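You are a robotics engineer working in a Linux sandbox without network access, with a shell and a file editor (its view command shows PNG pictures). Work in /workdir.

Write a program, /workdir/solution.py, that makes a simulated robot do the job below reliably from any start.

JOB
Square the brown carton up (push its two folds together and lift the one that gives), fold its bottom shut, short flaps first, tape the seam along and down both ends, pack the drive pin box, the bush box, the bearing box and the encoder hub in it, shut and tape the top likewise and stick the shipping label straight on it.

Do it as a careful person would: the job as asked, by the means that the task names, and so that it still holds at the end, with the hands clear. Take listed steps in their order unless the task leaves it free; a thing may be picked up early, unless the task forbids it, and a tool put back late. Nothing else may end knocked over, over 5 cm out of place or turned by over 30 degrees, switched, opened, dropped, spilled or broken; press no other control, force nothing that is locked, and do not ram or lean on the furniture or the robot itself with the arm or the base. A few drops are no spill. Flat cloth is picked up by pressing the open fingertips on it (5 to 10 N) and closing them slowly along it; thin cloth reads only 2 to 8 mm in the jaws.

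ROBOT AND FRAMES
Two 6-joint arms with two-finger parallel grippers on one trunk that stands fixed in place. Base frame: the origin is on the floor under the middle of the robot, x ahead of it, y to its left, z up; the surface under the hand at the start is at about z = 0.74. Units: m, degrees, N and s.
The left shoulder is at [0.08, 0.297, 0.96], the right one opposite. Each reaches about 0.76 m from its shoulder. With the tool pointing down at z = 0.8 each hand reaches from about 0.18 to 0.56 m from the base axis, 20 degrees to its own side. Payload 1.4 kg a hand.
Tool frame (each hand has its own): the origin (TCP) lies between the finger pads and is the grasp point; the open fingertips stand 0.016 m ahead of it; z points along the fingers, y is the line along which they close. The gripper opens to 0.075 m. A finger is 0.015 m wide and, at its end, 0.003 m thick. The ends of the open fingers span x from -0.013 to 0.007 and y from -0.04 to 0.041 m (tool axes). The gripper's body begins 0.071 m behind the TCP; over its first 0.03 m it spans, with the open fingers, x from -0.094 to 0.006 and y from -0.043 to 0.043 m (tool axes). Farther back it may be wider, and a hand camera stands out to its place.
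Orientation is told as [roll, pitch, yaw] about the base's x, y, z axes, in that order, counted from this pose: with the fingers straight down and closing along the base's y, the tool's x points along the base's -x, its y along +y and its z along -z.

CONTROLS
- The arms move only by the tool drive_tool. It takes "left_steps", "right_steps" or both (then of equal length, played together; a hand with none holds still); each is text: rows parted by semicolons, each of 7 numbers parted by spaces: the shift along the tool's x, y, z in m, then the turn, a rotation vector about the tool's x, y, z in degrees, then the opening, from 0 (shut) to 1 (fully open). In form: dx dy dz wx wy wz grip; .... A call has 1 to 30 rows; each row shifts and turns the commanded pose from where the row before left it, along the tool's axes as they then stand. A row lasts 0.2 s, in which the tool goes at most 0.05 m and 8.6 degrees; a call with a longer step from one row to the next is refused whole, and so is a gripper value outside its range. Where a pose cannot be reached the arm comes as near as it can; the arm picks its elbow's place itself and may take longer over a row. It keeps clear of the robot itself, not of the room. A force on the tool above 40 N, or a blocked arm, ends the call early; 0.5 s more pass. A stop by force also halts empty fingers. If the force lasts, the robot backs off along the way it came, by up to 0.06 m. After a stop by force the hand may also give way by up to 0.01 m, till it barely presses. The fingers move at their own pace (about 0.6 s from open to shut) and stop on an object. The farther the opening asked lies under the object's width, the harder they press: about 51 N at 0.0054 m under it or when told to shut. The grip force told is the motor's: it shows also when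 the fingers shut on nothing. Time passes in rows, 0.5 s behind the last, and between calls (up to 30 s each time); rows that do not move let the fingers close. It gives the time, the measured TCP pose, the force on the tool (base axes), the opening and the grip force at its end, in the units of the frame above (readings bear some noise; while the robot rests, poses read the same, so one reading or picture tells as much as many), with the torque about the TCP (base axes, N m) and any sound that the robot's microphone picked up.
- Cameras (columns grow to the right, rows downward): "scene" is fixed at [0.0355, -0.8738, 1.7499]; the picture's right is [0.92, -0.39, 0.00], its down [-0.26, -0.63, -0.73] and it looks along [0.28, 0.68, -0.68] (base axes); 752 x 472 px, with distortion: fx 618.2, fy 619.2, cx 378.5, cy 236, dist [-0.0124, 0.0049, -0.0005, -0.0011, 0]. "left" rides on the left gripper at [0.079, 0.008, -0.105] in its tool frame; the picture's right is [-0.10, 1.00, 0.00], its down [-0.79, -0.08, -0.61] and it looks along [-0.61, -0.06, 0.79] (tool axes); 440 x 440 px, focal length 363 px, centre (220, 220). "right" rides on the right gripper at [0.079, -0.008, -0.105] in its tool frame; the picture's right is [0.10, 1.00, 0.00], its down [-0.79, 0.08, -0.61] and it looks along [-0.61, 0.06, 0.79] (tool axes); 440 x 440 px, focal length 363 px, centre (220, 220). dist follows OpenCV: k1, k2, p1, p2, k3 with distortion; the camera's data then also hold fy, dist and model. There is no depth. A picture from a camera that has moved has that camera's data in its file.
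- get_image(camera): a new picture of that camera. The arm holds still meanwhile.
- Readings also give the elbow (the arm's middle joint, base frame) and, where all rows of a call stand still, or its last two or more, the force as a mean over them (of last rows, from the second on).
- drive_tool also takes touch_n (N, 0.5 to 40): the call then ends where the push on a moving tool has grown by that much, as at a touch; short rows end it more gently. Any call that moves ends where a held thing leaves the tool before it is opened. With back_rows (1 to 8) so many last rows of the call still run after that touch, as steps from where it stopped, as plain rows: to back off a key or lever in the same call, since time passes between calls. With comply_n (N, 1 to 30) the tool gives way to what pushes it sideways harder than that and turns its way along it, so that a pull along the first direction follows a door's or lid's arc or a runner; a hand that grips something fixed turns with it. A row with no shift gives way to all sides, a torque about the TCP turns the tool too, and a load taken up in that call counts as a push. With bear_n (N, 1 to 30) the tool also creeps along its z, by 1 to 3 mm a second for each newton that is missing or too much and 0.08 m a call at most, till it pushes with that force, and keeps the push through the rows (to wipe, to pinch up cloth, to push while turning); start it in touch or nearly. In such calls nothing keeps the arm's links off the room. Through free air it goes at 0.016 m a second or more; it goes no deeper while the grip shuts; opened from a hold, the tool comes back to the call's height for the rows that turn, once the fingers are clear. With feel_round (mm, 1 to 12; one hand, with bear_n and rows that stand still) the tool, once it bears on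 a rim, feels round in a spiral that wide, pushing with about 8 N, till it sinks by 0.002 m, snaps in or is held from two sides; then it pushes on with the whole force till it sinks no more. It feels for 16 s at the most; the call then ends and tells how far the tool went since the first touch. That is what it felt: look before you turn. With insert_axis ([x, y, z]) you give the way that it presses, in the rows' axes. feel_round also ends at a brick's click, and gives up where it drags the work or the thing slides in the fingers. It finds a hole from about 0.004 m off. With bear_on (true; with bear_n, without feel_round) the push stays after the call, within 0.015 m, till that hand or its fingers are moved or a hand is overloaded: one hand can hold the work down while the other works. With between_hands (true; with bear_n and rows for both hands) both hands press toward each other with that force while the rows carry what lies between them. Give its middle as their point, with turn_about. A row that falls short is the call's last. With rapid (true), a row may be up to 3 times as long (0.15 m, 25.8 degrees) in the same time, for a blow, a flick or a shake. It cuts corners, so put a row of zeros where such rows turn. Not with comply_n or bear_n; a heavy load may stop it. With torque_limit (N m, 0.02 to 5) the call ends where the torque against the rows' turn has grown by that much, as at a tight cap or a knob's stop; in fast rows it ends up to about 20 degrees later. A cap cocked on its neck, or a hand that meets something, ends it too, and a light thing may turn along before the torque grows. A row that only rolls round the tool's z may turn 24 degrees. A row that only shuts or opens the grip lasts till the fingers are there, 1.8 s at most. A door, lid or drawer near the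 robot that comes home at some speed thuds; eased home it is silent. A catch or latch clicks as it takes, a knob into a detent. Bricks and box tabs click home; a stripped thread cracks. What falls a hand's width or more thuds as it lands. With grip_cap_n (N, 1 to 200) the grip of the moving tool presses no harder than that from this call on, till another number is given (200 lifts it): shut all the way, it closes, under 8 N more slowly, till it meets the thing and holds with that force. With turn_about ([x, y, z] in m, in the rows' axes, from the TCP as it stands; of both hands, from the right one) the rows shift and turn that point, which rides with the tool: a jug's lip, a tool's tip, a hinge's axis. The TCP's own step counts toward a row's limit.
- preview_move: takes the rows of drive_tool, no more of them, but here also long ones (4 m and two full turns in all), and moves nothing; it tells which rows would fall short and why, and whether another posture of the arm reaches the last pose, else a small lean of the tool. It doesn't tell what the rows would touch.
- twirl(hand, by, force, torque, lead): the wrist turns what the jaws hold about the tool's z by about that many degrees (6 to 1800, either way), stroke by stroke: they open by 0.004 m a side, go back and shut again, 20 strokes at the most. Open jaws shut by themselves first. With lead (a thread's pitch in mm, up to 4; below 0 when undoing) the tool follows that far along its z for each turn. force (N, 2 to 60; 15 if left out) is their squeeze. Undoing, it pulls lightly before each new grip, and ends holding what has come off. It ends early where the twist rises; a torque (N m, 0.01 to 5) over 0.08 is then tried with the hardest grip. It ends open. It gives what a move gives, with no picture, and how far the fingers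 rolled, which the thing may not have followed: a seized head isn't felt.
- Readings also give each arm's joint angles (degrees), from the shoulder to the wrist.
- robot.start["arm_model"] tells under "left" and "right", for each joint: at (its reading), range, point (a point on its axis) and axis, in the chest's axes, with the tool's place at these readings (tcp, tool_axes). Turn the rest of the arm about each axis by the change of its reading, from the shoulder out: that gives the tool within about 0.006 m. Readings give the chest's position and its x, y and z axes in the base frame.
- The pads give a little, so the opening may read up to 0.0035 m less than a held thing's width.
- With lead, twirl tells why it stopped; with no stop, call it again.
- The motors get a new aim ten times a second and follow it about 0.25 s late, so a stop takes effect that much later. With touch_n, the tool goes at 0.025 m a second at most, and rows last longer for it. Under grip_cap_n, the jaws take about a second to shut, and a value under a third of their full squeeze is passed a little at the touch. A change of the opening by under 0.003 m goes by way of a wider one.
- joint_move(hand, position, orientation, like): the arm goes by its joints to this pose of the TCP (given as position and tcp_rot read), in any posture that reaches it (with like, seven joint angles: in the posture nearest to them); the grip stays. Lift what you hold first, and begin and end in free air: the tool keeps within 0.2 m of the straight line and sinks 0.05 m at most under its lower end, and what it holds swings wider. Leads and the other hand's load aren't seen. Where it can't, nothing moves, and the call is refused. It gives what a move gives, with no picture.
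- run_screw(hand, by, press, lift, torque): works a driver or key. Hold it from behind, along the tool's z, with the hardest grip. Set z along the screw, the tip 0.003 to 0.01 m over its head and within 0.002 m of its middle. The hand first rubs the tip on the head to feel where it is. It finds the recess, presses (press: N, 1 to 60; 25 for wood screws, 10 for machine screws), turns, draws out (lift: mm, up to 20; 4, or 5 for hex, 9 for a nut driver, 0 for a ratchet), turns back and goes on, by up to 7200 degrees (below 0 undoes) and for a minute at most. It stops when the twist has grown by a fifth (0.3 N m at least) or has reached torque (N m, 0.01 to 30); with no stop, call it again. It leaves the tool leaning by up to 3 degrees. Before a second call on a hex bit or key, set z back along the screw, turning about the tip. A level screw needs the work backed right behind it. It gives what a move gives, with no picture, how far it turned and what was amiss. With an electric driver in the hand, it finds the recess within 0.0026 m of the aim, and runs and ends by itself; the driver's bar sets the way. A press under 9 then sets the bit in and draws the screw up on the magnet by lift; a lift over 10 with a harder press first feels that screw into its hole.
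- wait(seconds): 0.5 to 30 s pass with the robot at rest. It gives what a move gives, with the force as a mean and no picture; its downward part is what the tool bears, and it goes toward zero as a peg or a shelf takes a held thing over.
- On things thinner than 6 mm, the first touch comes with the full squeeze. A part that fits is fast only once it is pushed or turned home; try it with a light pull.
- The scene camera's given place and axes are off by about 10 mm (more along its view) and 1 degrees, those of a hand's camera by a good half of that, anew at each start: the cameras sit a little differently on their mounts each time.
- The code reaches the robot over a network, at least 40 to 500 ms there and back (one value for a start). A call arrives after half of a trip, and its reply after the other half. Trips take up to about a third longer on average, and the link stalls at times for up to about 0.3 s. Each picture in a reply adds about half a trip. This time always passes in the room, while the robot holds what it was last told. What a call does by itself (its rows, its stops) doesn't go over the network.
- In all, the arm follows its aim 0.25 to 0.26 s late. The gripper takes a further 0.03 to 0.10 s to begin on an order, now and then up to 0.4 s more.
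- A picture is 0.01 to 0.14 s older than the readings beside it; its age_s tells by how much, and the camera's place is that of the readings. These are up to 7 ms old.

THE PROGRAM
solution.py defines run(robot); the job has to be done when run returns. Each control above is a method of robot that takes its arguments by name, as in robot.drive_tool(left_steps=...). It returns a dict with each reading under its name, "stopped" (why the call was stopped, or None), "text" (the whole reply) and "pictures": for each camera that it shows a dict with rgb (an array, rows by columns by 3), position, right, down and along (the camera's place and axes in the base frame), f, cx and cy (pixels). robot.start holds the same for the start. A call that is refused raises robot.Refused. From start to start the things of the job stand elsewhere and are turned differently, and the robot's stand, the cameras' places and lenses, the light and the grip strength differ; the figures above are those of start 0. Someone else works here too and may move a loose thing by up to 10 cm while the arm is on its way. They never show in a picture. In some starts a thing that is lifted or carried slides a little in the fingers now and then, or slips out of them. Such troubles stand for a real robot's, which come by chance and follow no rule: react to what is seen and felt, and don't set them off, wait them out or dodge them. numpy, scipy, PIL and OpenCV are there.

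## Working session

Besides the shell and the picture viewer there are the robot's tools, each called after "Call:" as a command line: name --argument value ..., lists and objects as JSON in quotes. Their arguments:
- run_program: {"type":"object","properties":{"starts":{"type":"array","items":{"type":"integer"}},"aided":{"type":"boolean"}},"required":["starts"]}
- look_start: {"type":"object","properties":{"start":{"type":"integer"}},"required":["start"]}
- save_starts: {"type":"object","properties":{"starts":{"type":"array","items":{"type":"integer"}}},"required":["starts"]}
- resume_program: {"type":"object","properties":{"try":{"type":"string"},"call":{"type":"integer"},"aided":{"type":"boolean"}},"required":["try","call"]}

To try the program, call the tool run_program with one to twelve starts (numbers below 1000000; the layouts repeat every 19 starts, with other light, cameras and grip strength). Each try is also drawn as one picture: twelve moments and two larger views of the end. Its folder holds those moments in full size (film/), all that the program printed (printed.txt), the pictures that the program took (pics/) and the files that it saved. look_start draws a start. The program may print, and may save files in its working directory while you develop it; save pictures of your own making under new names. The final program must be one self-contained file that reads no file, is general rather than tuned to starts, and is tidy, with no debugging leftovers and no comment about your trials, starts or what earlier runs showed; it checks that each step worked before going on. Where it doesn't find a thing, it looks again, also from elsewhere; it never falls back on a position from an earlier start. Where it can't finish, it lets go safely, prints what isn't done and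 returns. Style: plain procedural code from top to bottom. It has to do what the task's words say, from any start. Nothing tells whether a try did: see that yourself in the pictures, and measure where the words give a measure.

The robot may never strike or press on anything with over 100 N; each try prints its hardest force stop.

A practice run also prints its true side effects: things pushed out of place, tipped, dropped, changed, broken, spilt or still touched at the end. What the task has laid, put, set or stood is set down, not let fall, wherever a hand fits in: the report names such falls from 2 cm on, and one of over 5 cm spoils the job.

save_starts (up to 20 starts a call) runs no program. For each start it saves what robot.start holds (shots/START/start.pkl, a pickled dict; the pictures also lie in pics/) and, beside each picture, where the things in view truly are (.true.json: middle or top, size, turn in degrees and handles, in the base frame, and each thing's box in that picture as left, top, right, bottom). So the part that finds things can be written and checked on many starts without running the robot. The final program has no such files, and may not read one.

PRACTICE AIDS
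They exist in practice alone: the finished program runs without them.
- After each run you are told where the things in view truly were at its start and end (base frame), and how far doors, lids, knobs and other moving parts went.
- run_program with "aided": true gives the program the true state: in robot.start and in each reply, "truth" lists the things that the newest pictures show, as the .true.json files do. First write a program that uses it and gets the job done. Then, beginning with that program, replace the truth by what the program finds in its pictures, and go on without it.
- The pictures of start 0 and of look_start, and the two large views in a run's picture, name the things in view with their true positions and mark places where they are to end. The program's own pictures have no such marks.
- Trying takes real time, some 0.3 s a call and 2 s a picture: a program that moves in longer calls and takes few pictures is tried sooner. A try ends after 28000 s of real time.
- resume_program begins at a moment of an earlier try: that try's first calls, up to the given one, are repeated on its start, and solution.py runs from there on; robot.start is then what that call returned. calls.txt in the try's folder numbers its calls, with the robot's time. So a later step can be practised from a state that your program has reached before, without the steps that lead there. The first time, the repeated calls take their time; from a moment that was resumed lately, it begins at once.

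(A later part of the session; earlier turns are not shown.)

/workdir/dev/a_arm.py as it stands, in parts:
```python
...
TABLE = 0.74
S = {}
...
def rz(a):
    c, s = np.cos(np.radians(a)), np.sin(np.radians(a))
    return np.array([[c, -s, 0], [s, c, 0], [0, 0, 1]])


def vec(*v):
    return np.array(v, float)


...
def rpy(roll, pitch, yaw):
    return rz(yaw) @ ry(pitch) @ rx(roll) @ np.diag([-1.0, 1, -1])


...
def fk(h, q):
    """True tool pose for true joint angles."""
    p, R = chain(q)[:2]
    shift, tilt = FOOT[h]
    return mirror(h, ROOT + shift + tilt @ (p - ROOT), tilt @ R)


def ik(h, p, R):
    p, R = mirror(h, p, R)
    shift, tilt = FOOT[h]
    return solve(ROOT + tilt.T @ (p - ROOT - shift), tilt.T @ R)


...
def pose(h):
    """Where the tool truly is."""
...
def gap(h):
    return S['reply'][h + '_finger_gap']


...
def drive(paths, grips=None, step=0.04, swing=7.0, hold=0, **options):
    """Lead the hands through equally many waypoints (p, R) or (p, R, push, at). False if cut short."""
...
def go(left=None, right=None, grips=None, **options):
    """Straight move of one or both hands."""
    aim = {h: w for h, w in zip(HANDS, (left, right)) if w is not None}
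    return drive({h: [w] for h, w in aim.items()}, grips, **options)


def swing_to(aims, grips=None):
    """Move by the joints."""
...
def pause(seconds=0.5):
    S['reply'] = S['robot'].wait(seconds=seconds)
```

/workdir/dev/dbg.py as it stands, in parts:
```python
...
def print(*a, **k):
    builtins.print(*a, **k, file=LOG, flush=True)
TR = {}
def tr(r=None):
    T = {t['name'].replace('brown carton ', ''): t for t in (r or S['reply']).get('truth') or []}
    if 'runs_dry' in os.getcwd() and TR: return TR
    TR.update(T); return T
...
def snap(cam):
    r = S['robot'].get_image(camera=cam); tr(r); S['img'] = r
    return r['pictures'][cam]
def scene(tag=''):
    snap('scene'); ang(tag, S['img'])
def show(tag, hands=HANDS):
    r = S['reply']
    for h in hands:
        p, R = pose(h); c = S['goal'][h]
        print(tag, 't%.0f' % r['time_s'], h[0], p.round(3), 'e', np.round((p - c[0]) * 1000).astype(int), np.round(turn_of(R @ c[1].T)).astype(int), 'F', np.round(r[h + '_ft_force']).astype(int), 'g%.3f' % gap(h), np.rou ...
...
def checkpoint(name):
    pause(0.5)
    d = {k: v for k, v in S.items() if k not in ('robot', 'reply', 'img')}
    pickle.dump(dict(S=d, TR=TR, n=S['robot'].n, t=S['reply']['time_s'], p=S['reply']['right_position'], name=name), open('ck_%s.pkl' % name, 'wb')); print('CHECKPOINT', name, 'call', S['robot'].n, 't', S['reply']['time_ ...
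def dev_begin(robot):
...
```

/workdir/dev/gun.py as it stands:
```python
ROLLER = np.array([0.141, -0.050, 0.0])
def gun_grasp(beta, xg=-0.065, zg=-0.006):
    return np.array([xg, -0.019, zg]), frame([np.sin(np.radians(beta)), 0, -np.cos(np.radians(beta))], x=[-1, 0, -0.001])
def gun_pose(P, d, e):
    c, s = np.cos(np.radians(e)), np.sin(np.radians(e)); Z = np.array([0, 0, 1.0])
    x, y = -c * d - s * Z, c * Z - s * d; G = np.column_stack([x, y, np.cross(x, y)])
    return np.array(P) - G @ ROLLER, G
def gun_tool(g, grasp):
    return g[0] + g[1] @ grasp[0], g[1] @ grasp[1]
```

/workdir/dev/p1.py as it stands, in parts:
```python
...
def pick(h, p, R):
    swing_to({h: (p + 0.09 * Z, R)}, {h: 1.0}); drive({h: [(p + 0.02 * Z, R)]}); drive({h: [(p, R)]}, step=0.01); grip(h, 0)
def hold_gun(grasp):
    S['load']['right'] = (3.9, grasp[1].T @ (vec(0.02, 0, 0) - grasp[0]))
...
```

```bash
cd /workdir; cat dev/a_arm.py
```

```text
import numpy as np
import cv2
from scipy.spatial.transform import Rotation

HANDS = ('left', 'right')
X, Y, Z = np.eye(3)
TABLE = 0.74
S = {}


class Failed(Exception):
    pass


# ---------------------------------------------------------------- geometry

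def rx(a):
    c, s = np.cos(np.radians(a)), np.sin(np.radians(a))
    return np.array([[1, 0, 0], [0, c, -s], [0, s, c]])


def ry(a):
    c, s = np.cos(np.radians(a)), np.sin(np.radians(a))
    return np.array([[c, 0, s], [0, 1, 0], [-s, 0, c]])


def rz(a):
    c, s = np.cos(np.radians(a)), np.sin(np.radians(a))
    return np.array([[c, -s, 0], [s, c, 0], [0, 0, 1]])


def vec(*v):
    return np.array(v, float)


def norm(v):
    return float(np.linalg.norm(v))


def unit(v):
    return np.asarray(v, float) / norm(v)


def cross(a, b):
    return np.array([a[1] * b[2] - a[2] * b[1], a[2] * b[0] - a[0] * b[2], a[0] * b[1] - a[1] * b[0]])


def wrap(a, period=360):
    return (a + period / 2) % period - period / 2


def turn(v):
    """Rotation matrix of a rotation vector in degrees."""
    return cv2.Rodrigues(np.radians(np.asarray(v, float)))[0]


def turn_of(R):
    return Rotation.from_matrix(R).as_rotvec(degrees=True)


def frame(z, x=None, y=None):
    z = unit(z)
    if x is None:
        x = cross(y, z)
    x = unit(x - z * np.dot(x, z))
    return np.column_stack([x, cross(z, x), z])


def rpy(roll, pitch, yaw):
    return rz(yaw) @ ry(pitch) @ rx(roll) @ np.diag([-1.0, 1, -1])


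def between(a, b, t):
    return a[0] + (b[0] - a[0]) * t, a[1] @ turn(turn_of(a[1].T @ b[1]) * t)


# ---------------------------------------------------------------- arm model
# The left arm is worked out as the mirror image of the right one.

LIMITS = np.array([[-148, 173], [-88, 118], [25, 175], [-88, 88], [2, 178], [-118, 118]], float)
SIDE = {'left': np.diag([1.0, -1, 1]), 'right': np.eye(3)}
ROOT = vec(0.06, -0.3, 0.96)
FLANGE = np.array([[0, 0, 1.0], [0, 1, 0], [-1, 0, 0]])
# Calibration of the arms: zero errors of the joints, shift and tilt of each arm's foot.
ZERO = {'left': vec(-0.29, 0.25, -0.23, 1.69, -0.45, 0.4), 'right': vec(-0.11, 1.49, 0.31, 1.5, -0.07, -1.04)}
FOOT = {'left': (vec(0.0070, 0.0003, -0.0017), rx(-0.15) @ ry(-0.70)),
        'right': (vec(0.0087, 0.0014, -0.0016), rx(-0.23) @ ry(-2.04))}
FLEX = vec(0, 0.03, 0.02, 0.43, 0.58, 0.61)     # degrees per N m, beyond the motors
PLAY = vec(0, 0.09, 0, 0.12, 0.13, 0.18)        # degrees
SOFT = vec(0.1, 0.1, 0.2, 4.6, 5.7, 5.7)        # degrees per N m, of the servos


def chain(q):
    """Tool pose, and origins and axes of the joints, of the right arm."""
    R1 = rz(q[0])
    p2 = ROOT + 0.02 * R1[:, 0]
    p3 = p2 + R1 @ ry(q[1])[:, 2] * 0.264
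    p4 = p3 + R1 @ ry(q[1] + q[2] - 90) @ vec(0.245, 0, 0.06)
    R4 = R1 @ ry(q[1] + q[2] + q[3] - 90)
    p5 = p4 + 0.074 * R4[:, 0]
    R6 = R4 @ rz(90 - q[4]) @ rx(q[5])
    origins = np.array([ROOT, p2, p3, p4, p5, p5])
    axes = np.array([Z, R1[:, 1], R1[:, 1], R1[:, 1], -R4[:, 2], R6[:, 0]])
    return p5 + R6 @ vec(0.1663, 0, -0.044), R6 @ FLANGE, origins, axes


def solve(p, R):
    """Joint angles of the right arm for a tool pose, or None."""
    w = p - R @ vec(0.044, 0, 0.1663) - ROOT
    q1 = np.degrees(np.arctan2(w[1], w[0]))
    Q = rz(-q1) @ R @ FLANGE.T
    swing = np.degrees(np.arcsin(np.clip(Q[1, 0], -1, 1)))
    pitch = np.arctan2(-Q[2, 0], Q[0, 0])
    rest = rz(-swing) @ ry(-np.degrees(pitch)) @ Q
    r, z = np.hypot(w[0], w[1]) - 0.02 - 0.074 * np.cos(pitch), w[2] + 0.074 * np.sin(pitch)
    upper, fore = 0.264, np.hypot(0.245, 0.06)
    c = (r * r + z * z - upper ** 2 - fore ** 2) / (2 * upper * fore)
    if abs(c) > 1:
        return None
    bend = np.arccos(c)
    q2 = np.degrees(np.arctan2(r, z) - np.arctan2(fore * np.sin(bend), upper + fore * c))
    q3 = np.degrees(bend + np.arctan2(0.06, 0.245))
    return vec(q1, q2, q3, np.degrees(pitch) - q2 - q3 + 90, 90 - swing,
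               np.degrees(np.arctan2(rest[2, 1], rest[1, 1])))


def mirror(h, p, R):
    return SIDE[h] @ p, SIDE[h] @ R @ SIDE[h]


def fk(h, q):
    """True tool pose for true joint angles."""
    p, R = chain(q)[:2]
    shift, tilt = FOOT[h]
    return mirror(h, ROOT + shift + tilt @ (p - ROOT), tilt @ R)


def ik(h, p, R):
    p, R = mirror(h, p, R)
    shift, tilt = FOOT[h]
    return solve(ROOT + tilt.T @ (p - ROOT - shift), tilt.T @ R)


def margin(h, p, R):
    """Degrees that the joints keep from their limits at a pose."""
    q = ik(h, p, R)
    if q is None:
        return -99.0
    q = q - ZERO[h]
    return min((q - LIMITS[:, 0]).min(), (LIMITS[:, 1] - q).min())


def torques(h, q, force=None, at=None):
    """Joint torques from the arm's own weight, and from its load and an outer force at a tool point."""
    p, R, origins, axes = chain(q)

    def of(F, P):
        return (np.cross(P - origins, F) * axes).sum(1)

    masses = ((1.24, origins[1:3].mean(0), 2), (0.85, origins[2:4].mean(0), 3),
              (0.46, origins[4] - 0.055 * axes[4], 4), (0.35, origins[4], 5), (0.6, p + R @ vec(-0.04, 0, -0.1), 6))
    own = sum(of(-9.81 * m * Z, c) * (np.arange(6) < n) for m, c, n in masses)
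    weight, centre = S['load'][h]
    load = of(-weight * Z, p + R @ SIDE[h] @ centre)
    return own, load, 0 * load if force is None else of(SIDE[h] @ force, p + R @ SIDE[h] @ at)


def slack(h, torque):
    return ZERO[h] + FLEX * torque + PLAY * np.tanh(torque / 0.05)


def reading(h):
    return np.array(S['reply'][h + '_position'], float), rpy(*S['reply'][h + '_tcp_rot'])


def joints(h):
    q = solve(*mirror(h, *reading(h)))
    told = np.array(S['reply'][h + '_joint angles'])[[0, 1, 3, 4, 5, 6]]
    return told if q is None or np.abs(q - told).max() > 3 else q


def pose(h):
    """Where the tool truly is."""
    q = joints(h)
    own, load, _ = torques(h, q)
    sent = solve(*mirror(h, *S['sent'][h]))
    if sent is not None:
        give = (q - sent)[3:]
        bent = np.sign(give) * np.maximum(np.abs(give) - 0.5, 0) / SOFT[3:]
        load[3:] = np.where(np.abs(bent - load[3:]) < 0.2, load[3:], bent)
    return fk(h, q + slack(h, own + load))


def point(h, at):
    p, R = pose(h)
    return p + R @ at


def order(h, p, R, push=None, at=None):
    """The command that brings the tool truly to a pose while its point 'at' pushes with a force."""
    q = ik(h, p, R)
    if q is None:
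        raise Failed('a pose is out of reach of the %s arm' % h)
    own, load, outer = torques(h, q, None if push is None else -push, at)
    return mirror(h, *chain(q - slack(h, own + load + outer) - SOFT * (load + outer))[:2])


# ---------------------------------------------------------------- moving

def begin(robot):
    S.update(robot=robot, reply=robot.start, load={h: (0.0, 0 * Z) for h in HANDS})
    S['sent'] = {h: reading(h) for h in HANDS}
    S['goal'] = {h: pose(h) for h in HANDS}
    S['grip'] = {h: min(1.0, gap(h) / 0.075) for h in HANDS}


def gap(h):
    return S['reply'][h + '_finger_gap']


def resync(h):
    S['sent'][h] = reading(h)
    S['goal'][h] = pose(h)


def drive(paths, grips=None, step=0.04, swing=7.0, hold=0, **options):
    """Lead the hands through equally many waypoints (p, R) or (p, R, push, at). False if cut short."""
    grips = {h: (grips or {}).get(h, S['grip'][h]) for h in paths}
    last = {h: S['sent'][h] for h in paths}
    rows = {h: [] for h in paths}
    for points in zip(*paths.values()):
        aim = {h: order(h, *w) for h, w in zip(paths, points)}
        n = int(max(max(norm(aim[h][0] - last[h][0]) / step, norm(turn_of(last[h][1].T @ aim[h][1])) / swing)
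                    for h in paths)) + 1
        for h in paths:
            rows[h] += [between(last[h], aim[h], (i + 1) / n) for i in range(n)]
        last = aim
    for h in paths:
        rows[h] += [last[h]] * hold
    for first in range(0, len(rows[h]), 30):
        text = {}
        for h in paths:
            lines = []
            for p, R in rows[h][first:first + 30]:
                p0, R0 = S['sent'][h]
                lines.append('%.6f %.6f %.6f %.4f %.4f %.4f %.4f' % (*(R0.T @ (p - p0)), *turn_of(R0.T @ R), grips[h]))
                S['sent'][h] = p, R
            text[h + '_steps'] = '; '.join(lines)
            S['grip'][h] = grips[h]
        S['reply'] = S['robot'].drive_tool(**text, **options)
        if S['reply']['stopped'] or 'short' in S['reply']['text']:
            for h in HANDS if S['reply']['stopped'] else paths:
                resync(h)
            return False
    for h in paths:
        S['goal'][h] = paths[h][-1][:2]
    return True


def line(a, b, step=0.04, swing=10):
    n = int(max(norm(b[0] - a[0]) / step, norm(turn_of(a[1].T @ b[1])) / swing)) + 1
    return [between(a, b, (i + 1) / n) for i in range(n)]


def go(left=None, right=None, grips=None, **options):
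    """Straight move of one or both hands."""
    aim = {h: w for h, w in zip(HANDS, (left, right)) if w is not None}
    return drive({h: [w] for h, w in aim.items()}, grips, **options)


def swing_to(aims, grips=None):
    """Move by the joints."""
    start = {h: ik(h, *S['goal'][h]) for h in aims}
    end = {h: ik(h, *aims[h]) for h in aims}
    if any(q is None for q in (*start.values(), *end.values())):
        raise Failed('a pose is out of reach')
    n = int(max(np.abs(end[h] - start[h]).max() for h in aims) / 5) + 1
    return drive({h: [fk(h, start[h] + (end[h] - start[h]) * (i + 1) / n) for i in range(n)] for h in aims},
                 grips, step=0.049, swing=8.5)


def grip(h, opening, **options):
    S['grip'][h] = opening
    S['reply'] = S['robot'].drive_tool(**{h + '_steps': '0 0 0 0 0 0 %.4f' % opening}, **options)


def pause(seconds=0.5):
    S['reply'] = S['robot'].wait(seconds=seconds)
```

```bash
cd /workdir; cat dev/dbg.py dev/gun.py dev/p1.py dev/p2.py dev/f5.py
```

```text
import builtins, pickle, threading, os, time
np.set_printoptions(precision=3, suppress=True, linewidth=160)
LOG = open('log.txt', 'w')
def print(*a, **k):
    builtins.print(*a, **k, file=LOG, flush=True)
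TR = {}
def tr(r=None):
    T = {t['name'].replace('brown carton ', ''): t for t in (r or S['reply']).get('truth') or []}
    if 'runs_dry' in os.getcwd() and TR: return TR
    TR.update(T); return T
def ang(tag='', r=None):
    T = tr(r)
    f = lambda n: '%.0f' % (T[n]['now'] + 0.0) if n in T else '?'
    s = 'wall %s bot[lrfb] %s top %s' % (f('left wall') if 'left wall' in T else f('right wall'), ','.join(f(w + ' bottom flap') for w in ('left', 'right', 'front', 'back')), ','.join(f(w + ' top flap') for w in ('left', 'right', 'front', 'back')))
    c = T.get('brown carton')
    print('   ', tag, s, '' if c is None else (c['centre'], c['yaw'], c['tilt']))
def snap(cam):
    r = S['robot'].get_image(camera=cam); tr(r); S['img'] = r
    return r['pictures'][cam]
def scene(tag=''):
    snap('scene'); ang(tag, S['img'])
def show(tag, hands=HANDS):
    r = S['reply']
    for h in hands:
        p, R = pose(h); c = S['goal'][h]
        print(tag, 't%.0f' % r['time_s'], h[0], p.round(3), 'e', np.round((p - c[0]) * 1000).astype(int), np.round(turn_of(R @ c[1].T)).astype(int), 'F', np.round(r[h + '_ft_force']).astype(int), 'g%.3f' % gap(h), np.round(joints(h)).astype(int))
_drive = drive
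def drive(paths, *a, **k):
    for h, ps in paths.items():
        m = [margin(h, *p[:2]) for p in ps]
        if min(m) < 3: print('MARGIN', h, ps[int(np.argmin(m))][0], ik(h, *ps[int(np.argmin(m))][:2]))
    if 'runs_dry' in os.getcwd(): check_clear(paths, a[0] if a else k.get('grips'))
    ok = _drive(paths, *a, **k)
    ex = [l for l in S['reply']['text'].split('\n') if not l.startswith(('stops so far', 'left_', 'right_', 'chest', 'time_s', 'left joints', 'right joints'))]
    if ex: print('  >> call', S['robot'].n, ' | '.join(ex).replace('out of reach, approached as far as the arm can', 'OOR'))
    return ok
WATCH = 900
def _dog():
    t0 = time.time()
    while time.time() - t0 < WATCH:
        threading.Event().wait(2)
    print('WATCHDOG'); os._exit(3)
threading.Thread(target=_dog, daemon=True).start()
import glob
class Counter:
    def __init__(s, robot, n=0): s.r = robot; s.n = n; s.start = robot.start; s.Refused = robot.Refused
    def __getattr__(s, k):
        f = getattr(s.r, k)
        def g(*a, **kw):
            s.n += 1; return f(*a, **kw)
        return g
def checkpoint(name):
    pause(0.5)
    d = {k: v for k, v in S.items() if k not in ('robot', 'reply', 'img')}
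    pickle.dump(dict(S=d, TR=TR, n=S['robot'].n, t=S['reply']['time_s'], p=S['reply']['right_position'], name=name), open('ck_%s.pkl' % name, 'wb')); print('CHECKPOINT', name, 'call', S['robot'].n, 't', S['reply']['time_s'])
def dev_begin(robot):
    begin(Counter(robot)); tr()
    if robot.start['time_s'] > 0.01:
        best = None
        for f in glob.glob('../*/ck_*.pkl'):
            d = pickle.load(open(f, 'rb')); e = abs(d['t'] - robot.start['time_s']) + 100 * norm(np.subtract(d['p'], robot.start['right_position']))
            if best is None or (round(e, 2), -os.path.getmtime(f)) < best[0]: best = ((round(e, 2), -os.path.getmtime(f)), d, f)
        d = best[1]; S.update(d['S']); TR.update(d['TR']); S['robot'].n = d['n']; print('RESUME', best[2], best[0][0], robot.start['time_s']); return d['name']
ROLLER = np.array([0.141, -0.050, 0.0])
def gun_grasp(beta, xg=-0.065, zg=-0.006):
    return np.array([xg, -0.019, zg]), frame([np.sin(np.radians(beta)), 0, -np.cos(np.radians(beta))], x=[-1, 0, -0.001])
def gun_pose(P, d, e):
    c, s = np.cos(np.radians(e)), np.sin(np.radians(e)); Z = np.array([0, 0, 1.0])
    x, y = -c * d - s * Z, c * Z - s * d; G = np.column_stack([x, y, np.cross(x, y)])
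    return np.array(P) - G @ ROLLER, G
def gun_tool(g, grasp):
    return g[0] + g[1] @ grasp[0], g[1] @ grasp[1]
L, W, H, FLAP = 0.24, 0.17, 0.101, 0.086
def tip(P, R, at, push=None):
    return P - R @ at, R, push, at
def pick(h, p, R):
    swing_to({h: (p + 0.09 * Z, R)}, {h: 1.0}); drive({h: [(p + 0.02 * Z, R)]}); drive({h: [(p, R)]}, step=0.01); grip(h, 0)
def hold_gun(grasp):
    S['load']['right'] = (3.9, grasp[1].T @ (vec(0.02, 0, 0) - grasp[0]))
def park_gun():
    g0 = (vec(0.394, -0.513, 0.769), rz(5)); a = gun_grasp(0, -0.06)
    p, R = gun_tool(g0, a); pick('right', p, R); hold_gun(a)
    go(right=(p + 0.04 * Z, R), step=0.015)
    g1 = (vec(0.35, -0.62, 0.769), rz(30))
    p, R = gun_tool(g1, a); go(right=(p + 0.04 * Z, R)); go(right=(p + 0.004 * Z, R), step=0.01); S['load']['right'] = (0, Z); go(right=(p, R)); grip('right', 1)
    go(right=(p + 0.1 * Z, R)); S['gun'] = g1; TR['red tape gun'] = dict(centre=g1[0], yaw=30)
OUT = {'left': 1, 'right': -1}
EDGE = {h: vec(-0.002, -0.003 * OUT[h], 0.016) for h in HANDS}
def both(f, **k):
    return drive({h: f(h) for h in HANDS}, **k)
def lean(C, h, roll, pitch=0):
    return C @ rpy(-OUT[h] * roll, pitch, 0)
def span():
    return norm(point('left', EDGE['left']) - point('right', EDGE['right']))
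def square(c, yaw):
    C = rz(yaw); n, e = C[:, 0], -C[:, 1]
    o = vec(c[0], c[1], TABLE) - 0.01 * n
    A, B = o - 0.12 * e, o + 0.29 * e
    le = lambda P, r, F=None: tip(P, lean(C, 'left', r), EDGE['left'], F)
    ri = lambda P, r, F=None: tip(P, lean(C, 'right', r), EDGE['right'], F)
    swing_to({'left': le(A - 0.01 * e + 0.1 * Z, 5)[:2], 'right': ri(B + 0.055 * e + 0.1 * Z, 12)[:2]}, {'left': 0, 'right': 0})
    go(le(A - 0.01 * e + 0.012 * Z, 5), ri(B + 0.055 * e + 0.014 * Z, 12), step=0.025)
    drive({'left': [le(A - 0.01 * e + 0.001 * Z, 5), le(A + 0.035 * e + 0.001 * Z, 12)], 'right': [ri(B + 0.055 * e + 0.005 * Z, 12)] * 2}, step=0.01)
    A, B = A + 0.035 * e, B + 0.035 * e
    go(le(A, 12, -4 * Z + 23 * e), ri(B + 0.005 * Z, 12, -23 * e), step=0.007); d0 = span()
    go(right=ri(B - 0.003 * e + 0.035 * Z, 12, -23 * e), step=0.005); ang('pop')
    def corners(th, al):
        a = 0.242 * (-e * np.cos(np.radians(al)) + Z * np.sin(np.radians(al))); b = 0.172 * (e * np.cos(np.radians(th - al)) + Z * np.sin(np.radians(th - al)))
        return a, b
    K = A + 0.24 * e + 0.004 * Z
    a, b = corners(14, 0); go(le(A, 12, -3 * Z + 7 * e), ri(K + b - 0.003 * Z, 14, -7 * e), step=0.012)
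    a, b = corners(40, 0); go(le(A, 14, -2 * Z + 5 * e), ri(K + b - 0.004 * Z, 25, -5 * unit(b - a)), step=0.015); ang('%.3f %.3f' % (d0, span()))
    mid = A + 0.19 * e
    paths = {h: [] for h in HANDS}
    for th, al, r in [(55, 6, 22), (70, 15, 35), (90, 25, 45), (105, 32, 45), (120, 38, 45), (135, 43, 45), (140, 44, 45)]:
        a, b = corners(th, al); K = mid - (a + b) @ e / 2 * e + 0.004 * Z; d = unit(b - a)
        paths['left'].append(le(K + a - 0.003 * Z, r, 4 * d)); paths['right'].append(ri(K + b - 0.004 * Z, 35, -4 * d))
    drive(paths, step=0.015, hold=3); ang('%.3f' % span())
    paths = {h: [] for h in HANDS}
    for th, al in [(130, 35), (115, 22), (100, 10), (92, 0)]:
        a, b = corners(th, al); K = mid - (a + b) @ e / 2 * e + 0.004 * Z; d = unit(b - a)
        paths['left'].append(le(K + a - 0.001 * Z, 40, 2 * d)); paths['right'].append(ri(K + b - 0.004 * Z, 35, -2 * d))
    drive(paths, step=0.02)
    go(le(K + a - 0.025 * e + 0.005 * Z, 35), ri(K + b + 0.05 * e - 0.01 * Z, 35), step=0.012)
    go(le(K + a - 0.04 * e + 0.1 * Z, 30), ri(K + b + 0.06 * e - 0.02 * Z, 30))
    return K - 0.112 * e + 0.085 * Z + 0.01 * n
def tip_over(c0, yaw0, c1, yaw1):
    def at(h, c, yaw, pitch, off=0.0, force=0):
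        C = rz(yaw); out = OUT[h] * C[:, 1]
        return tip(c + (0.123 + off) * out, lean(C, h, 30, pitch + {'left': -70, 'right': -80}[h]), EDGE[h], -force * out)
    swing_to({h: at(h, c0 + 0.06 * Z, yaw0, 20, 0.045)[:2] for h in HANDS}, {h: 0 for h in HANDS})
    both(lambda h: [at(h, c0, yaw0, 0, 0.025)])
    both(lambda h: [at(h, c0, yaw0, 0, 0, 8)], step=0.01); ang('clamped %.3f' % span())
    high = lambda t: vec(*(c0 + (c1 - c0) * t)[:2], TABLE + 0.175)
    both(lambda h: [at(h, high(t), yaw0 + (yaw1 - yaw0) * t, 90 * t, 0, 8) for t in np.linspace(0, 1, 10)], step=0.02, swing=5); ang('turned %.3f' % span())
    both(lambda h: [at(h, c1 - 0.003 * Z, yaw1, 90, 0, 8)], step=0.01)
    both(lambda h: [at(h, c1, yaw1, 90, 0.03)], step=0.012)
def short_flaps(c, yaw, top):
    C = rz(yaw)
    def at(h, a, r=0.062, off=0.0, force=0, g=0.075):
        out = OUT[h] * C[:, 1]; s, k = np.sin(np.radians(a)), np.cos(np.radians(a)); normal = k * out + s * Z
        P = vec(c[0], c[1], top - 0.004) - 0.02 * C[:, 0] + 0.12 * out + r * (k * Z - s * out) + (0.004 + off) * normal
        return tip(P, lean(C, h, np.interp(a, (0, 90), (25, 20)), np.interp(a, (0, 90), (-25, -5))), vec(-0.002, -OUT[h] * (g / 2 + 0.003 * (a < 100)), 0.016), -force * normal)
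    both(lambda h: [at(h, -20, off=0.01)], grips={h: 1 for h in HANDS})
    for a0 in (0, 30, 60, 90):
        both(lambda h: [at(h, a, force=min(6, a / 10)) for a in np.linspace(a0, a0 + 30, 4)], step=0.012); ang('a%d' % (a0 + 30))
    both(lambda h: [at(h, 135, 0.055, force=6)], step=0.012); ang('135'); show('')
    for a, g in ((150, 0.045), (160, 0.032), (163, 0.026)):
        both(lambda h: [at(h, a, 0.05, g=g, force=2)], grips={h: g / 0.075 for h in HANDS}, step=0.006, hold=1); ang('a%d' % a); show('')
    scene()
    both(lambda h: [at(h, 135, 0.05)], grips={h: 1 for h in HANDS}, step=0.008)
    both(lambda h: [at(h, 100), at(h, 60), at(h, 0, 0.09, 0.03)], step=0.025); ang()
def true_pose():
    scene(); t = TR['brown carton']; T = tr(S['img'])
    for a, b in (('left wall', 'right wall'), ('brown carton', 'back wall')):
        if a in T and b in T: return (np.array(T[a]['centre']) + T[b]['centre']) / 2, wrap(t['yaw'], 180) % 180 - 90
    yaw = wrap(t['yaw'], 180) % 180 - 90; k = [n for n in ('right wall', 'left wall') if n in T][0]
    return np.array(T[k]['centre']) + (0.122 if k == 'right wall' else -0.122) * rz(yaw)[:, 1], yaw
def sideways(C, tilt, dip=50):
    return C @ ry(-tilt) @ frame(vec(0, -np.cos(np.radians(dip)), -np.sin(np.radians(dip))), y=X)
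def long_flaps(c, yaw, top):
    C = rz(yaw); n = C[:, 0]
    def at(h, a, r=0.062, off=0.0, force=0):
        out = -OUT[h] * n; s, k = np.sin(np.radians(a)), np.cos(np.radians(a)); normal = k * out + s * Z
        P = vec(c[0], c[1], top - 0.002) + (0.055 if h == 'left' else 0.02) * C[:, 1] + 0.085 * out + r * (k * Z - s * out) + (0.004 + off) * normal
        if h == 'left':
            return tip(P, sideways(C, 20), vec(0.004, 0.003, 0.016), -force * normal)
        return tip(P, lean(C, h, 35, np.interp(a, (0, 60), (-12, -12))), vec(0.006, 0, 0.016), -force * normal)
    lift = lambda w, dz: (w[0] + dz * Z, w[1])
    side = lambda h, w: (w[0] + 0.13 * OUT[h] * C[:, 1] + (h == "right") * 0.03 * C[:, 1], w[1] if h == "left" else lean(C, h, 35, -25))
    swing_to({h: side(h, at(h, 0, off=0.035)) for h in HANDS}, {h: 0 for h in HANDS}); both(lambda h: [at(h, 0, off=0.03)]); scene()
    for a0 in (0, 30, 60):
        both(lambda h: [at(h, a, force=min(6, a / 9) + (a > 85) * 2) for a in np.linspace(a0, a0 + 30, 4)], step=0.012); ang('a%d' % (a0 + 30)); show('')
    w = at('left', 90); P = w[0] + w[1] @ w[3]; g = 0.045; near = vec(0.004, 0.003 - g / 2, 0.016)
    go(left=tip(P, w[1], near, -8 * Z), grips={'left': g / 0.075}, step=0.008, hold=2); ang()
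    go(left=tip(P + g / 2 * n, sideways(C, 0), vec(0.004, 0, 0.016), -15 * Z), step=0.006, swing=3); ang(); show('')
    drive({'right': [at('right', 90, off=0.03), at('right', 90, off=0.07)]}); scene()
def take_gun():
    b = gun_grasp(20, -0.055); b = (b[0], b[1] @ rz(180)); S['b'] = b
    p, R = gun_tool(S['gun'], b); swing_to({'right': (vec(0.36, -0.45, 1.02), rpy(20, -20, 0))}); swing_to({'right': (p + 0.2 * Z, R)}); pick('right', p, R); hold_gun(b)
    go(right=(p + 0.04 * Z, R), step=0.015); go(right=(p + 0.2 * Z, R))
def run(robot):
    ck = dev_begin(robot); top = TABLE + 0.188; S['obst'] = {}
    get = (lambda: (vec(0.355, -0.185, 0), 3)) if 'runs_dry' in os.getcwd() else true_pose
    if ck == 'tipped':
        c, yaw = get(); print(c, yaw); short_flaps(c, yaw, top); checkpoint('short'); ck = 'short'
    if ck == 'short':
        c, yaw = get(); print(c, yaw); long_flaps(c, yaw, top); checkpoint('long')
        if TR['front bottom flap']['now'] < 70 and 'runs_dry' not in os.getcwd(): return
        take_gun()
    c, yaw = get(); print(c, yaw); C = rz(yaw)
    b = S['b']; d = C[:, 1]; at = b[1].T @ (ROLLER - b[0])
    Wp = lambda s, z, e, F=None: (*gun_tool(gun_pose(vec(c[0], c[1], top) + s * d + z * Z, d, e), b), F, at)
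    if ck == 'short':
        swing_to({'right': Wp(-0.22, -0.03, 80)[:2]}); go(right=Wp(-0.16, -0.05, 80)); scene(); snap('right'); checkpoint('ready')
    go(right=Wp(-0.136, -0.05, 80, 6 * d), step=0.006); pause(1); scene(); show('press')
    go(right=Wp(-0.136, 0, 80, 6 * d + Z), step=0.005); scene()
    drive({'right': [Wp(-0.124 - 0.012 * np.cos(a), 0.012 * np.sin(a), 80, 6 * (np.cos(a) * d - np.sin(a) * Z)) for a in np.linspace(0, np.pi / 2, 5)]}, step=0.005)
    go(right=Wp(-0.03, 0.014, 70, -8 * Z + d), step=0.006); scene(); show('top'); snap('right'); print(list(tr()))
```

```bash
cd /workdir; cat runs/027_start16/log.txt | cut -c1-220 | tail -30; sed -n 55,80p runs/027_start16/calls.txt | cut -c1-200; cat dry.py; cat mk.sh L M D
```

```text
     wall 88 bot[lrfb] 92,90,-1,-1 top ?,?,1,1 ([0.276, -0.188, 0.876], -82.0, 90)
    a30 wall 91 bot[lrfb] 92,90,21,20 top ?,?,1,1 ([0.27, -0.187, 0.876], -86.0, 90)
 t92 l [ 0.281 -0.131  0.996] e [-7  0  1] [-1  1  0] F [-7  0  6] g0.000 [ 66  15  92  26  91 -27]
 t92 r [ 0.428 -0.172  0.997] e [11  1  1] [ 1 -3  0] F [7 2 6] g0.000 [ 5 18 85 60 54  2]
    a60 wall 91 bot[lrfb] 92,90,58,63 top ?,?,-0,2 ([0.271, -0.187, 0.876], -86.0, 90)
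 t94 l [ 0.31  -0.127  0.972] e [-2  2 -1] [0 0 0] F [-4  0  6] g0.000 [ 63  18  94  22  89 -30]
 t94 r [ 0.389 -0.178  0.973] e [-4 -3 -1] [-1  1  0] F [6 1 5] g0.000 [ 5 13 96 57 56  2]
    a90 wall 91 bot[lrfb] 92,91,90,90 top 0,?,?,4 ([0.274, -0.186, 0.876], -86.0, 90)
 t96 l [ 0.32  -0.127  0.943] e [-3  1  0] [0 1 0] F [-1  2 14] g0.000 [ 61  20  98  17  88 -31]
 t96 r [ 0.383 -0.179  0.943] e [ 0 -4 -1] [-1  0  0] F [ 1 -1 10] g0.000 [  5  12 104  49  56   2]
     wall 91 bot[lrfb] 92,91,90,90 top 0,?,?,3 ([0.273, -0.186, 0.876], -86.0, 90)
     wall 91 bot[lrfb] 92,91,90,90 top 0,?,?,5 ([0.276, -0.186, 0.876], -86.0, 90)
 t100 l [ 0.35  -0.126  0.943] e [-2  1 -2] [0 0 0] F [-3  0 13] g0.045 [ 52  31  79  34  69 -27]
 t100 r [ 0.385 -0.178  0.943] e [ 2 -3 -1] [-1 -1  0] F [1 0 7] g0.000 [  5  12 105  48  56   2]
     wall 91 bot[lrfb] 92,91,90,90 top 0,?,-3,? ([0.276, -0.186, 0.876], -86.0, 90)
CHECKPOINT long call 59 t 102.9
     wall 91 bot[lrfb] 92,91,90,90 top 0,?,-3,? ([0.276, -0.186, 0.876], -86.0, 90)
[ 0.363 -0.178  0.876] 4.0
  >> call 70 heard: thud
     wall 91 bot[lrfb] 92,91,90,90 top 0,2,-3,? ([0.277, -0.186, 0.876], -86.0, 90)
CHECKPOINT ready call 73 t 127.5
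  >> call 74 stopped in row 1 (right hand): the held thing left the tool; the commanded pose is now the measured one
     wall 91 bot[lrfb] 92,90,90,90 top 0,2,-3,? ([0.276, -0.186, 0.876], -86.0, 90)
press t130 l [ 0.35  -0.125  0.945] e [0 0 0] [0 0 0] F [-1  2  4] g0.045 [ 52  30  79  34  68 -28]
press t130 r [ 0.386 -0.336  1.091] e [0 0 0] [0 0 0] F [0 0 0] g0.000 [-10 -40 135   8  80 -15]
     wall 91 bot[lrfb] 92,90,89,90 top 0,?,-3,? ([0.276, -0.186, 0.876], -86.0, 90)
     wall 91 bot[lrfb] 92,90,89,90 top 0,?,-3,? ([0.276, -0.186, 0.876], -86.0, 90)
top t143 l [ 0.35  -0.126  0.946] e [0 0 1] [0 0 0] F [-1  1  6] g0.045 [ 52  30  78  34  68 -28]
top t143 r [ 0.365 -0.16   1.127] e [ -2  11 -10] [3 2 3] F [ 0 -2 -2] g0.000 [ 42 -25 114  27 128   2]
['brown carton', 'drive pin box', 'inside', 'bush box', 'bearing box', 'encoder hub', 'shipping label', 'left bottom flap', 'front bottom flap', 'back bottom flap', 'left wall', 'back wall', 'right bottom flap', 'left to
55 97.9 s drive_tool
56 100.0 s drive_tool
57 101.5 s drive_tool
58 101.7 s get_image
59 102.9 s wait
60 105.4 s drive_tool
61 111.0 s drive_tool
62 112.8 s drive_tool
63 113.9 s drive_tool
64 115.2 s drive_tool
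65 116.5 s drive_tool
66 117.9 s drive_tool
67 119.6 s drive_tool
68 119.8 s get_image
69 124.8 s drive_tool
70 125.9 s drive_tool
71 126.0 s get_image
72 126.3 s get_image
73 127.5 s wait
74 128.6 s drive_tool
75 130.2 s wait
76 130.4 s get_image
77 134.4 s drive_tool
78 134.6 s get_image
79 137.3 s drive_tool
80 142.8 s drive_tool
# dry run of solution.py on an ideal fake robot: python3 dry.py START [ckfile]
import sys,os,pickle,json,glob,runpy,numpy as np,traceback
from scipy.spatial.transform import Rotation as Ro
n=int(sys.argv[1]); st=pickle.load(open(f'/workdir/shots/{n%19}/start.pkl','rb'))
T={}
for f in glob.glob(f'/workdir/shots/{n%19}/pics/*.true.json'):
    for t in json.load(open(f))['things']: T[t['name']]=t
T.setdefault('red tape gun',dict(name='red tape gun',centre=[.394,-.513,.769],yaw=5.0,tilt=0))
st['truth']=list(T.values())
os.makedirs('/workdir/runs_dry/x',exist_ok=True); os.chdir('/workdir/runs_dry/x')
g=runpy.run_path('/workdir/solution.py'); G=g['run'].__globals__
class R:
    class Refused(Exception): pass
    def __init__(s):
        s.start=st; s.t=0; s.P={h:(np.array(st[h+'_position']),g['rpy'](*st[h+'_tcp_rot'])) for h in('left','right')}; s.g={'left':1,'right':1}
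    def rep(s):
        r=dict(st,time_s=s.t,stopped=None,text='')
        for h,(p,Q) in s.P.items():
            r[h+'_position']=list(p); r[h+'_tcp_rot']=list(Ro.from_matrix(Q@np.diag([-1,1,-1.])).as_euler('xyz',degrees=True)); r[h+'_finger_gap']=max(.075*s.g[h],float(os.environ.get('GAP',0)))
            q=g['solve'](*g['mirror'](h,p,Q))
            if q is not None: r[h+'_joint angles']=[q[0],q[1],0,*q[2:]]
        return r
    def drive_tool(s,left_steps=None,right_steps=None,**k):
        for h,t in(('left',left_steps),('right',right_steps)):
            if not t: continue
            rows=[np.array(r.split(),float) for r in t.split(';')]; assert len(rows)<=30
            for r in rows:
                assert np.linalg.norm(r[:3])<=.05 and np.linalg.norm(r[3:6])<=8.6 and 0<=r[6]<=1,r
                p,Q=s.P[h]; s.P[h]=(p+Q@r[:3],Q@g['turn'](r[3:6])); s.g[h]=r[6]
        s.t+=.2*len(rows)+.8; return s.rep()
    def wait(s,seconds): s.t+=seconds; return s.rep()
    def get_image(s,camera): s.t+=.4; return s.rep()
r=R()
if len(sys.argv)>2:
    d=pickle.load(open(os.path.join('/workdir',sys.argv[2]),'rb'))
    def db(robot):
        G['begin'](G['Counter'](robot)); G['tr'](); G['S'].update(d['S']); G['TR'].update(d['TR']); r.P=dict(d['S']['sent']); r.g=dict(d['S']['grip']); st['truth']=list(G['TR'].values()); G['S']['reply']=r.rep(); return d['name']
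    G['dev_begin']=db
try: g['run'](r); print('dry ok t=%.0f'%r.t)
except Exception: traceback.print_exc(limit=-4)
print(''.join(l[:200] for l in open('log.txt') if 'MARGIN' in l or 'HIT' in l or 'skip' in l)[:2500])
#!/bin/bash
cd /workdir; cat "$@" > solution.py; python3 -c "import ast;ast.parse(open('solution.py').read())"
#!/bin/bash
cd /workdir; R=$(ls -d runs/*/ | tail -1); cut -c1-${1:-230} $R/log.txt; tail -5 $R/printed.txt
#!/bin/bash
# M cols scale sed-range [glob] : montage of last run's pics (scene cropped)
cd /workdir; R=${RUN:-$(ls -d runs/*/ | tail -1)}; python3 - "$1" "$2" $(ls $R/pics/*${4:-}.png | grep -v 000_ | sed -n "$3") <<'P'
import sys,os,cv2,numpy as np
cols=int(sys.argv[1]); sc=float(sys.argv[2]); ims=[]
crop=[int(v) for v in os.environ.get('CROP','170,30,610,470').split(',')]
for f in sys.argv[3:]:
    im=cv2.imread(f)
    if 'scene' in f: im=im[crop[1]:crop[3],crop[0]:crop[2]]
    im=cv2.resize(im,(int(440*sc),int(440*sc)),interpolation=cv2.INTER_CUBIC if sc*440>im.shape[0] else cv2.INTER_AREA); cv2.putText(im,os.path.basename(f)[:5],(2,14),0,0.5,(0,255,255)); ims.append(im)
while len(ims)%cols: ims.append(ims[0]*0)
cv2.imwrite('v/a.png',np.vstack([np.hstack(ims[i:i+cols]) for i in range(0,len(ims),cols)]))
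P
#!/bin/bash
cd /workdir; OMP_NUM_THREADS=1 timeout 300 python3 dry.py "$@"
```

```bash
cd /workdir; ls runs/027_start16 runs/027_start16/film runs/027_start16/pics; cat runs/027_start16/printed.txt | tail; cat dev/clear.py
```

```text
runs/027_start16:
calls.txt
ck_long.pkl
ck_ready.pkl
ck_short.pkl
film
film.png
log.txt
pics
printed.txt
solution.py

runs/027_start16/film:
00_15s.png
01_27s.png
02_48s.png
03_63s.png
04_74s.png
05_84s.png
06_89s.png
07_102s.png
08_118s.png
09_126s.png
10_143s.png
11_143s.png

runs/027_start16/pics:
045_scene.json
045_scene.png
057_scene.json
057_scene.png
062_scene.json
062_scene.png
066_scene.json
066_scene.png
075_scene.json
075_scene.png
087_scene.json
087_scene.png
090_scene.json
090_scene.png
091_right.json
091_right.png
095_scene.json
095_scene.png
097_scene.json
097_scene.png
101_scene.json
101_scene.png
102_right.json
102_right.png
def hand_balls(gap):
    b = []
    for s in (-1, 1):
        for z, t in ((0.015, 0.003), (0.0, 0.006), (-0.015, 0.009), (-0.03, 0.016), (-0.045, 0.023), (-0.06, 0.03), (-0.075, 0.03)):
            b += [(0.005, s * gap / 2, z, 0.001), (0.005, s * (gap / 2 + t), z, 0.001)]
        for x, z, t in ((-0.01, 0.015, 0.003), (-0.021, 0.003, 0.005), (-0.032, -0.01, 0.007), (-0.044, -0.023, 0.01), (-0.055, -0.035, 0.013), (-0.078, -0.052, 0.018), (-0.1, -0.062, 0.022), (-0.05, -0.065, 0.03)):
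            b += [(x, s * gap / 2, z, 0.001), (x, s * (gap / 2 + t), z, 0.001)]
    b += [(x, y, -0.083, 0.013) for x in (-0.088, -0.065, -0.04, -0.01) for y in (-0.033, 0, 0.033)]
    b += [(-0.044, 0, z, 0.031) for z in (-0.11, -0.13, -0.15, -0.17, -0.185)]
    b += [(x, 0, -0.125, 0.009) for x in (0.0, 0.02, 0.04, 0.06)] + [(0.086, 0, -0.118, 0.02)]
    return np.array(b)
def arm_balls(h, p, R, gap=0.0):
    q = ik(h, p, R)
    if q is None: return None
    b = hand_balls(gap); b[:, :3] = b[:, :3] @ R.T + p
    _, _, (p1, p2, p3, p4, p5, _), ax = chain(q); up4 = -ax[4]; up3 = rz(q[0]) @ ry(q[1] + q[2] - 90)[:, 2]
    c = [(*(p5 + 0.065 * up4), 0.04), (*((p4 + p5) / 2 + 0.04 * up4), 0.035), (*p4, 0.038), (*p3, 0.05)]
    c += [(*(p4 + t * (p3 + 0.06 * up3 - p4)), 0.035) for t in np.linspace(0.15, 1, 6)]
    c += [(*(p2 + t * (p3 - p2)), 0.04) for t in np.linspace(0.2, 0.8, 4)]
    c = np.array(c); c[:, :3] = ((c[:, :3] - ROOT) @ FOOT[h][1].T + ROOT + FOOT[h][0]) @ SIDE[h]
    return np.vstack([b, c])
NH = len(hand_balls(0))
def box_gap(balls, box):
    c, R, half = box
    d = np.abs((balls[:, :3] - c) @ R) - half
    g = np.linalg.norm(np.maximum(d, 0), axis=1) + np.minimum(d.max(axis=1), 0) - balls[:, 3]
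    return g.min()
def balls_gap(a, b):
    return (np.linalg.norm(a[:, None, :3] - b[None, :, :3], axis=2) - a[:, None, 3] - b[None, :, 3]).min()
PLATE = (vec(0.0, 0.0, 0.87), np.eye(3), vec(0.125, 0.40, 0.027))
def self_gap(h, b):
    sh = np.array([[*(SIDE[h] @ vec(0.075, -0.3, z)), 0.045] for z in (0.92, 0.96)])
    return min(box_gap(b[:NH + 3], PLATE), balls_gap(b[:NH + 3], sh), balls_gap(b[:NH], b[-4:]))
def room():
    o = dict(S.get('obst', {}))
    for n, t in TR.items():
        if n in ('drive pin box', 'bush box', 'bearing box', 'encoder hub', 'label feeder', 'shipping label') and 'size' in t:
            o[n] = (np.array(t['centre']), rz(t['yaw']), np.array(t['size']) / 2)
    t = TR.get('red tape gun')
    if t and S['load']['right'][0] < 3:
        o['roll'] = (t['centre'] + rz(t['yaw']) @ vec(0.035, 0.008, 0), rz(t['yaw']), vec(0.048, 0.048, 0.026))
    return o
def check_clear(paths, grips):
    worst = {}
    for k in range(len(list(paths.values())[0])):
        B = {}
        for h in HANDS:
            w = paths[h][k] if h in paths else S['goal'][h]
            B[h] = arm_balls(h, w[0], w[1], 0.075 * (grips or {}).get(h, S['grip'][h]))
        if any(b is None for b in B.values()): continue
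        g = {'arms': balls_gap(B['left'], B['right']) - 0.012}
        for h in paths:
            g[h + ' self'] = self_gap(h, B[h]) - 0.005
            g[h + ' table'] = (B[h][:, 2] - B[h][:, 3]).min() - TABLE + 0.003
            for n, box in room().items(): g[h + ' ' + n] = box_gap(B[h], box) - 0.003
        for n, v in g.items():
            if v < worst.get(n, (0,))[0]: worst[n] = (v, k)
    if worst: print('HIT call', S['robot'].n + 1, {n: int(v[0] * 1000) for n, v in worst.items()})
```

```bash
cd /workdir; python3 mont.py v/a.png 2 1.0 runs/027_start16/film/08_118s.png runs/027_start16/film/09_126s.png runs/027_start16/pics/087_scene.png runs/027_start16/pics/090_scene.png 2>&1 | tail -2; cat mont.py
```

```text
import sys
from PIL import Image
def mont(files,out,cols=3,scale=1.0):
    ims=[Image.open(f).convert('RGB') for f in files]
    ims=[i.resize((int(i.width*scale),int(i.height*scale)),Image.LANCZOS) for i in ims]
    w=max(i.width for i in ims);h=max(i.height for i in ims)
    rows=(len(ims)+cols-1)//cols
    M=Image.new('RGB',(w*cols,h*rows))
    for k,i in enumerate(ims): M.paste(i,((k%cols)*w,(k//cols)*h))
    M.save(out)
if __name__=='__main__':
    mont(sys.argv[4:],sys.argv[1],int(sys.argv[2]),float(sys.argv[3]))
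```

View /workdir/v/a.png

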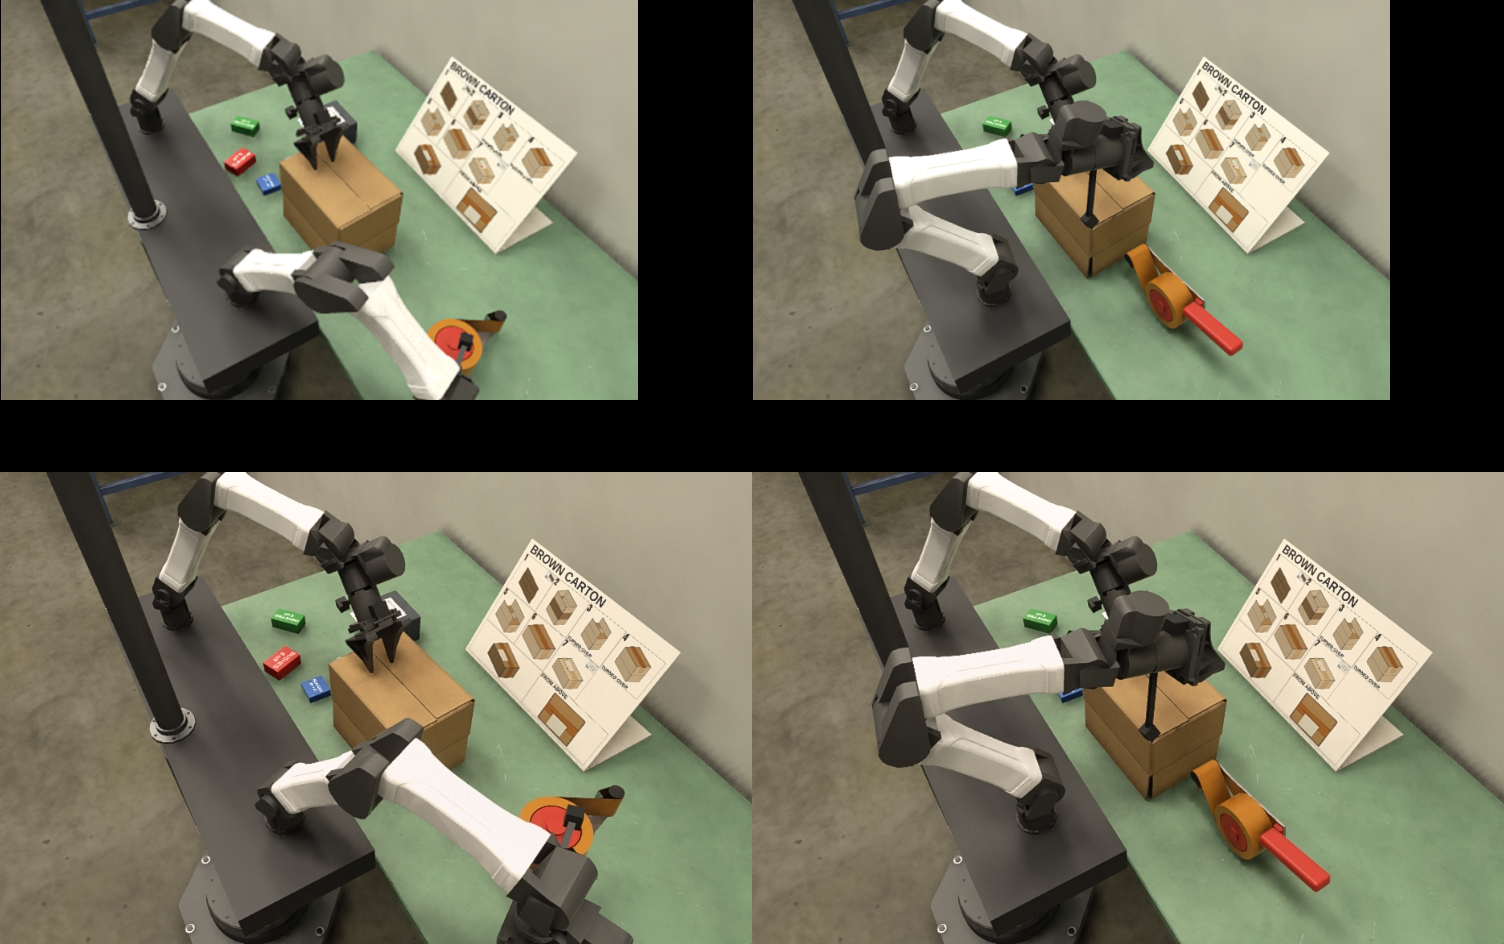

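```bash
cd /workdir; cat > dev/f6.py <<'E'
def gun_err(tag):
    scene(); t = tr(S['img']).get('red tape gun'); p, R = pose('right'); b = S['b']
    G = R @ b[1].T; o = p - G @ b[0]
    print(tag, 'gap %.4f F %.0f' % (gap('right'), S['reply']['right_grasp_force']), 'model', o.round(3), 'true', t and (t['centre'], t['yaw'], t['tilt']))
def take_gun():
    b = gun_grasp(20, -0.055); b = (b[0], b[1] @ rz(180)); S['b'] = b
    p, R = gun_tool(S['gun'], b); swing_to({'right': (vec(0.36, -0.45, 1.02), rpy(20, -20, 0))}); scene(); print(TR['red tape gun']); swing_to({'right': (p + 0.2 * Z, R)}); pick('right', p, R); hold_gun(b); gun_err('grasp'); snap('right')
    go(right=(p + 0.04 * Z, R), step=0.015); go(right=(p + 0.2 * Z, R)); gun_err('up'); snap('right')
def run(robot):
    ck = dev_begin(robot); top = TABLE + 0.188; S['obst'] = {}
    get = (lambda: (vec(0.355, -0.185, 0), 3)) if 'runs_dry' in os.getcwd() else true_pose
    if ck == 'long': take_gun()
    c, yaw = get(); print(c, yaw); C = rz(yaw)
    b = S['b']; d = C[:, 1]; at = b[1].T @ (ROLLER - b[0])
    Wp = lambda s, z, e, F=None: (*gun_tool(gun_pose(vec(c[0], c[1], top) + s * d + z * Z, d, e), b), F, at)
    if ck == 'long':
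        q0, q1 = ik('right', *S['goal']['right']), ik('right', *Wp(-0.22, -0.03, 80)[:2])
        for t in (0.33, 0.66, 1):
            swing_to({'right': fk('right', q0 + (q1 - q0) * t)}); gun_err('sw'); snap('right')
        go(right=Wp(-0.16, -0.05, 80), step=0.02); gun_err('near'); snap('right')
        if gap('right') < 0.01 and 'runs_dry' not in os.getcwd(): return
        checkpoint('ready')
    go(right=Wp(-0.136, -0.05, 80, 6 * d), step=0.006); pause(1); gun_err('press'); show('press')
    go(right=Wp(-0.136, 0, 80, 6 * d + Z), step=0.005); scene()
    drive({'right': [Wp(-0.124 - 0.012 * np.cos(a), 0.012 * np.sin(a), 80, 6 * (np.cos(a) * d - np.sin(a) * Z)) for a in np.linspace(0, np.pi / 2, 5)]}, step=0.005)
    go(right=Wp(-0.03, 0.014, 70, -8 * Z + d), step=0.006); gun_err('top'); show('top'); snap('right'); print(list(tr()))
E
./mk.sh dev/a_arm.py dev/dbg.py dev/clear.py dev/gun.py dev/p1.py dev/p2.py dev/f6.py; ./D 16 runs/027_start16/ck_long.pkl
```

```text
dry ok t=48
```

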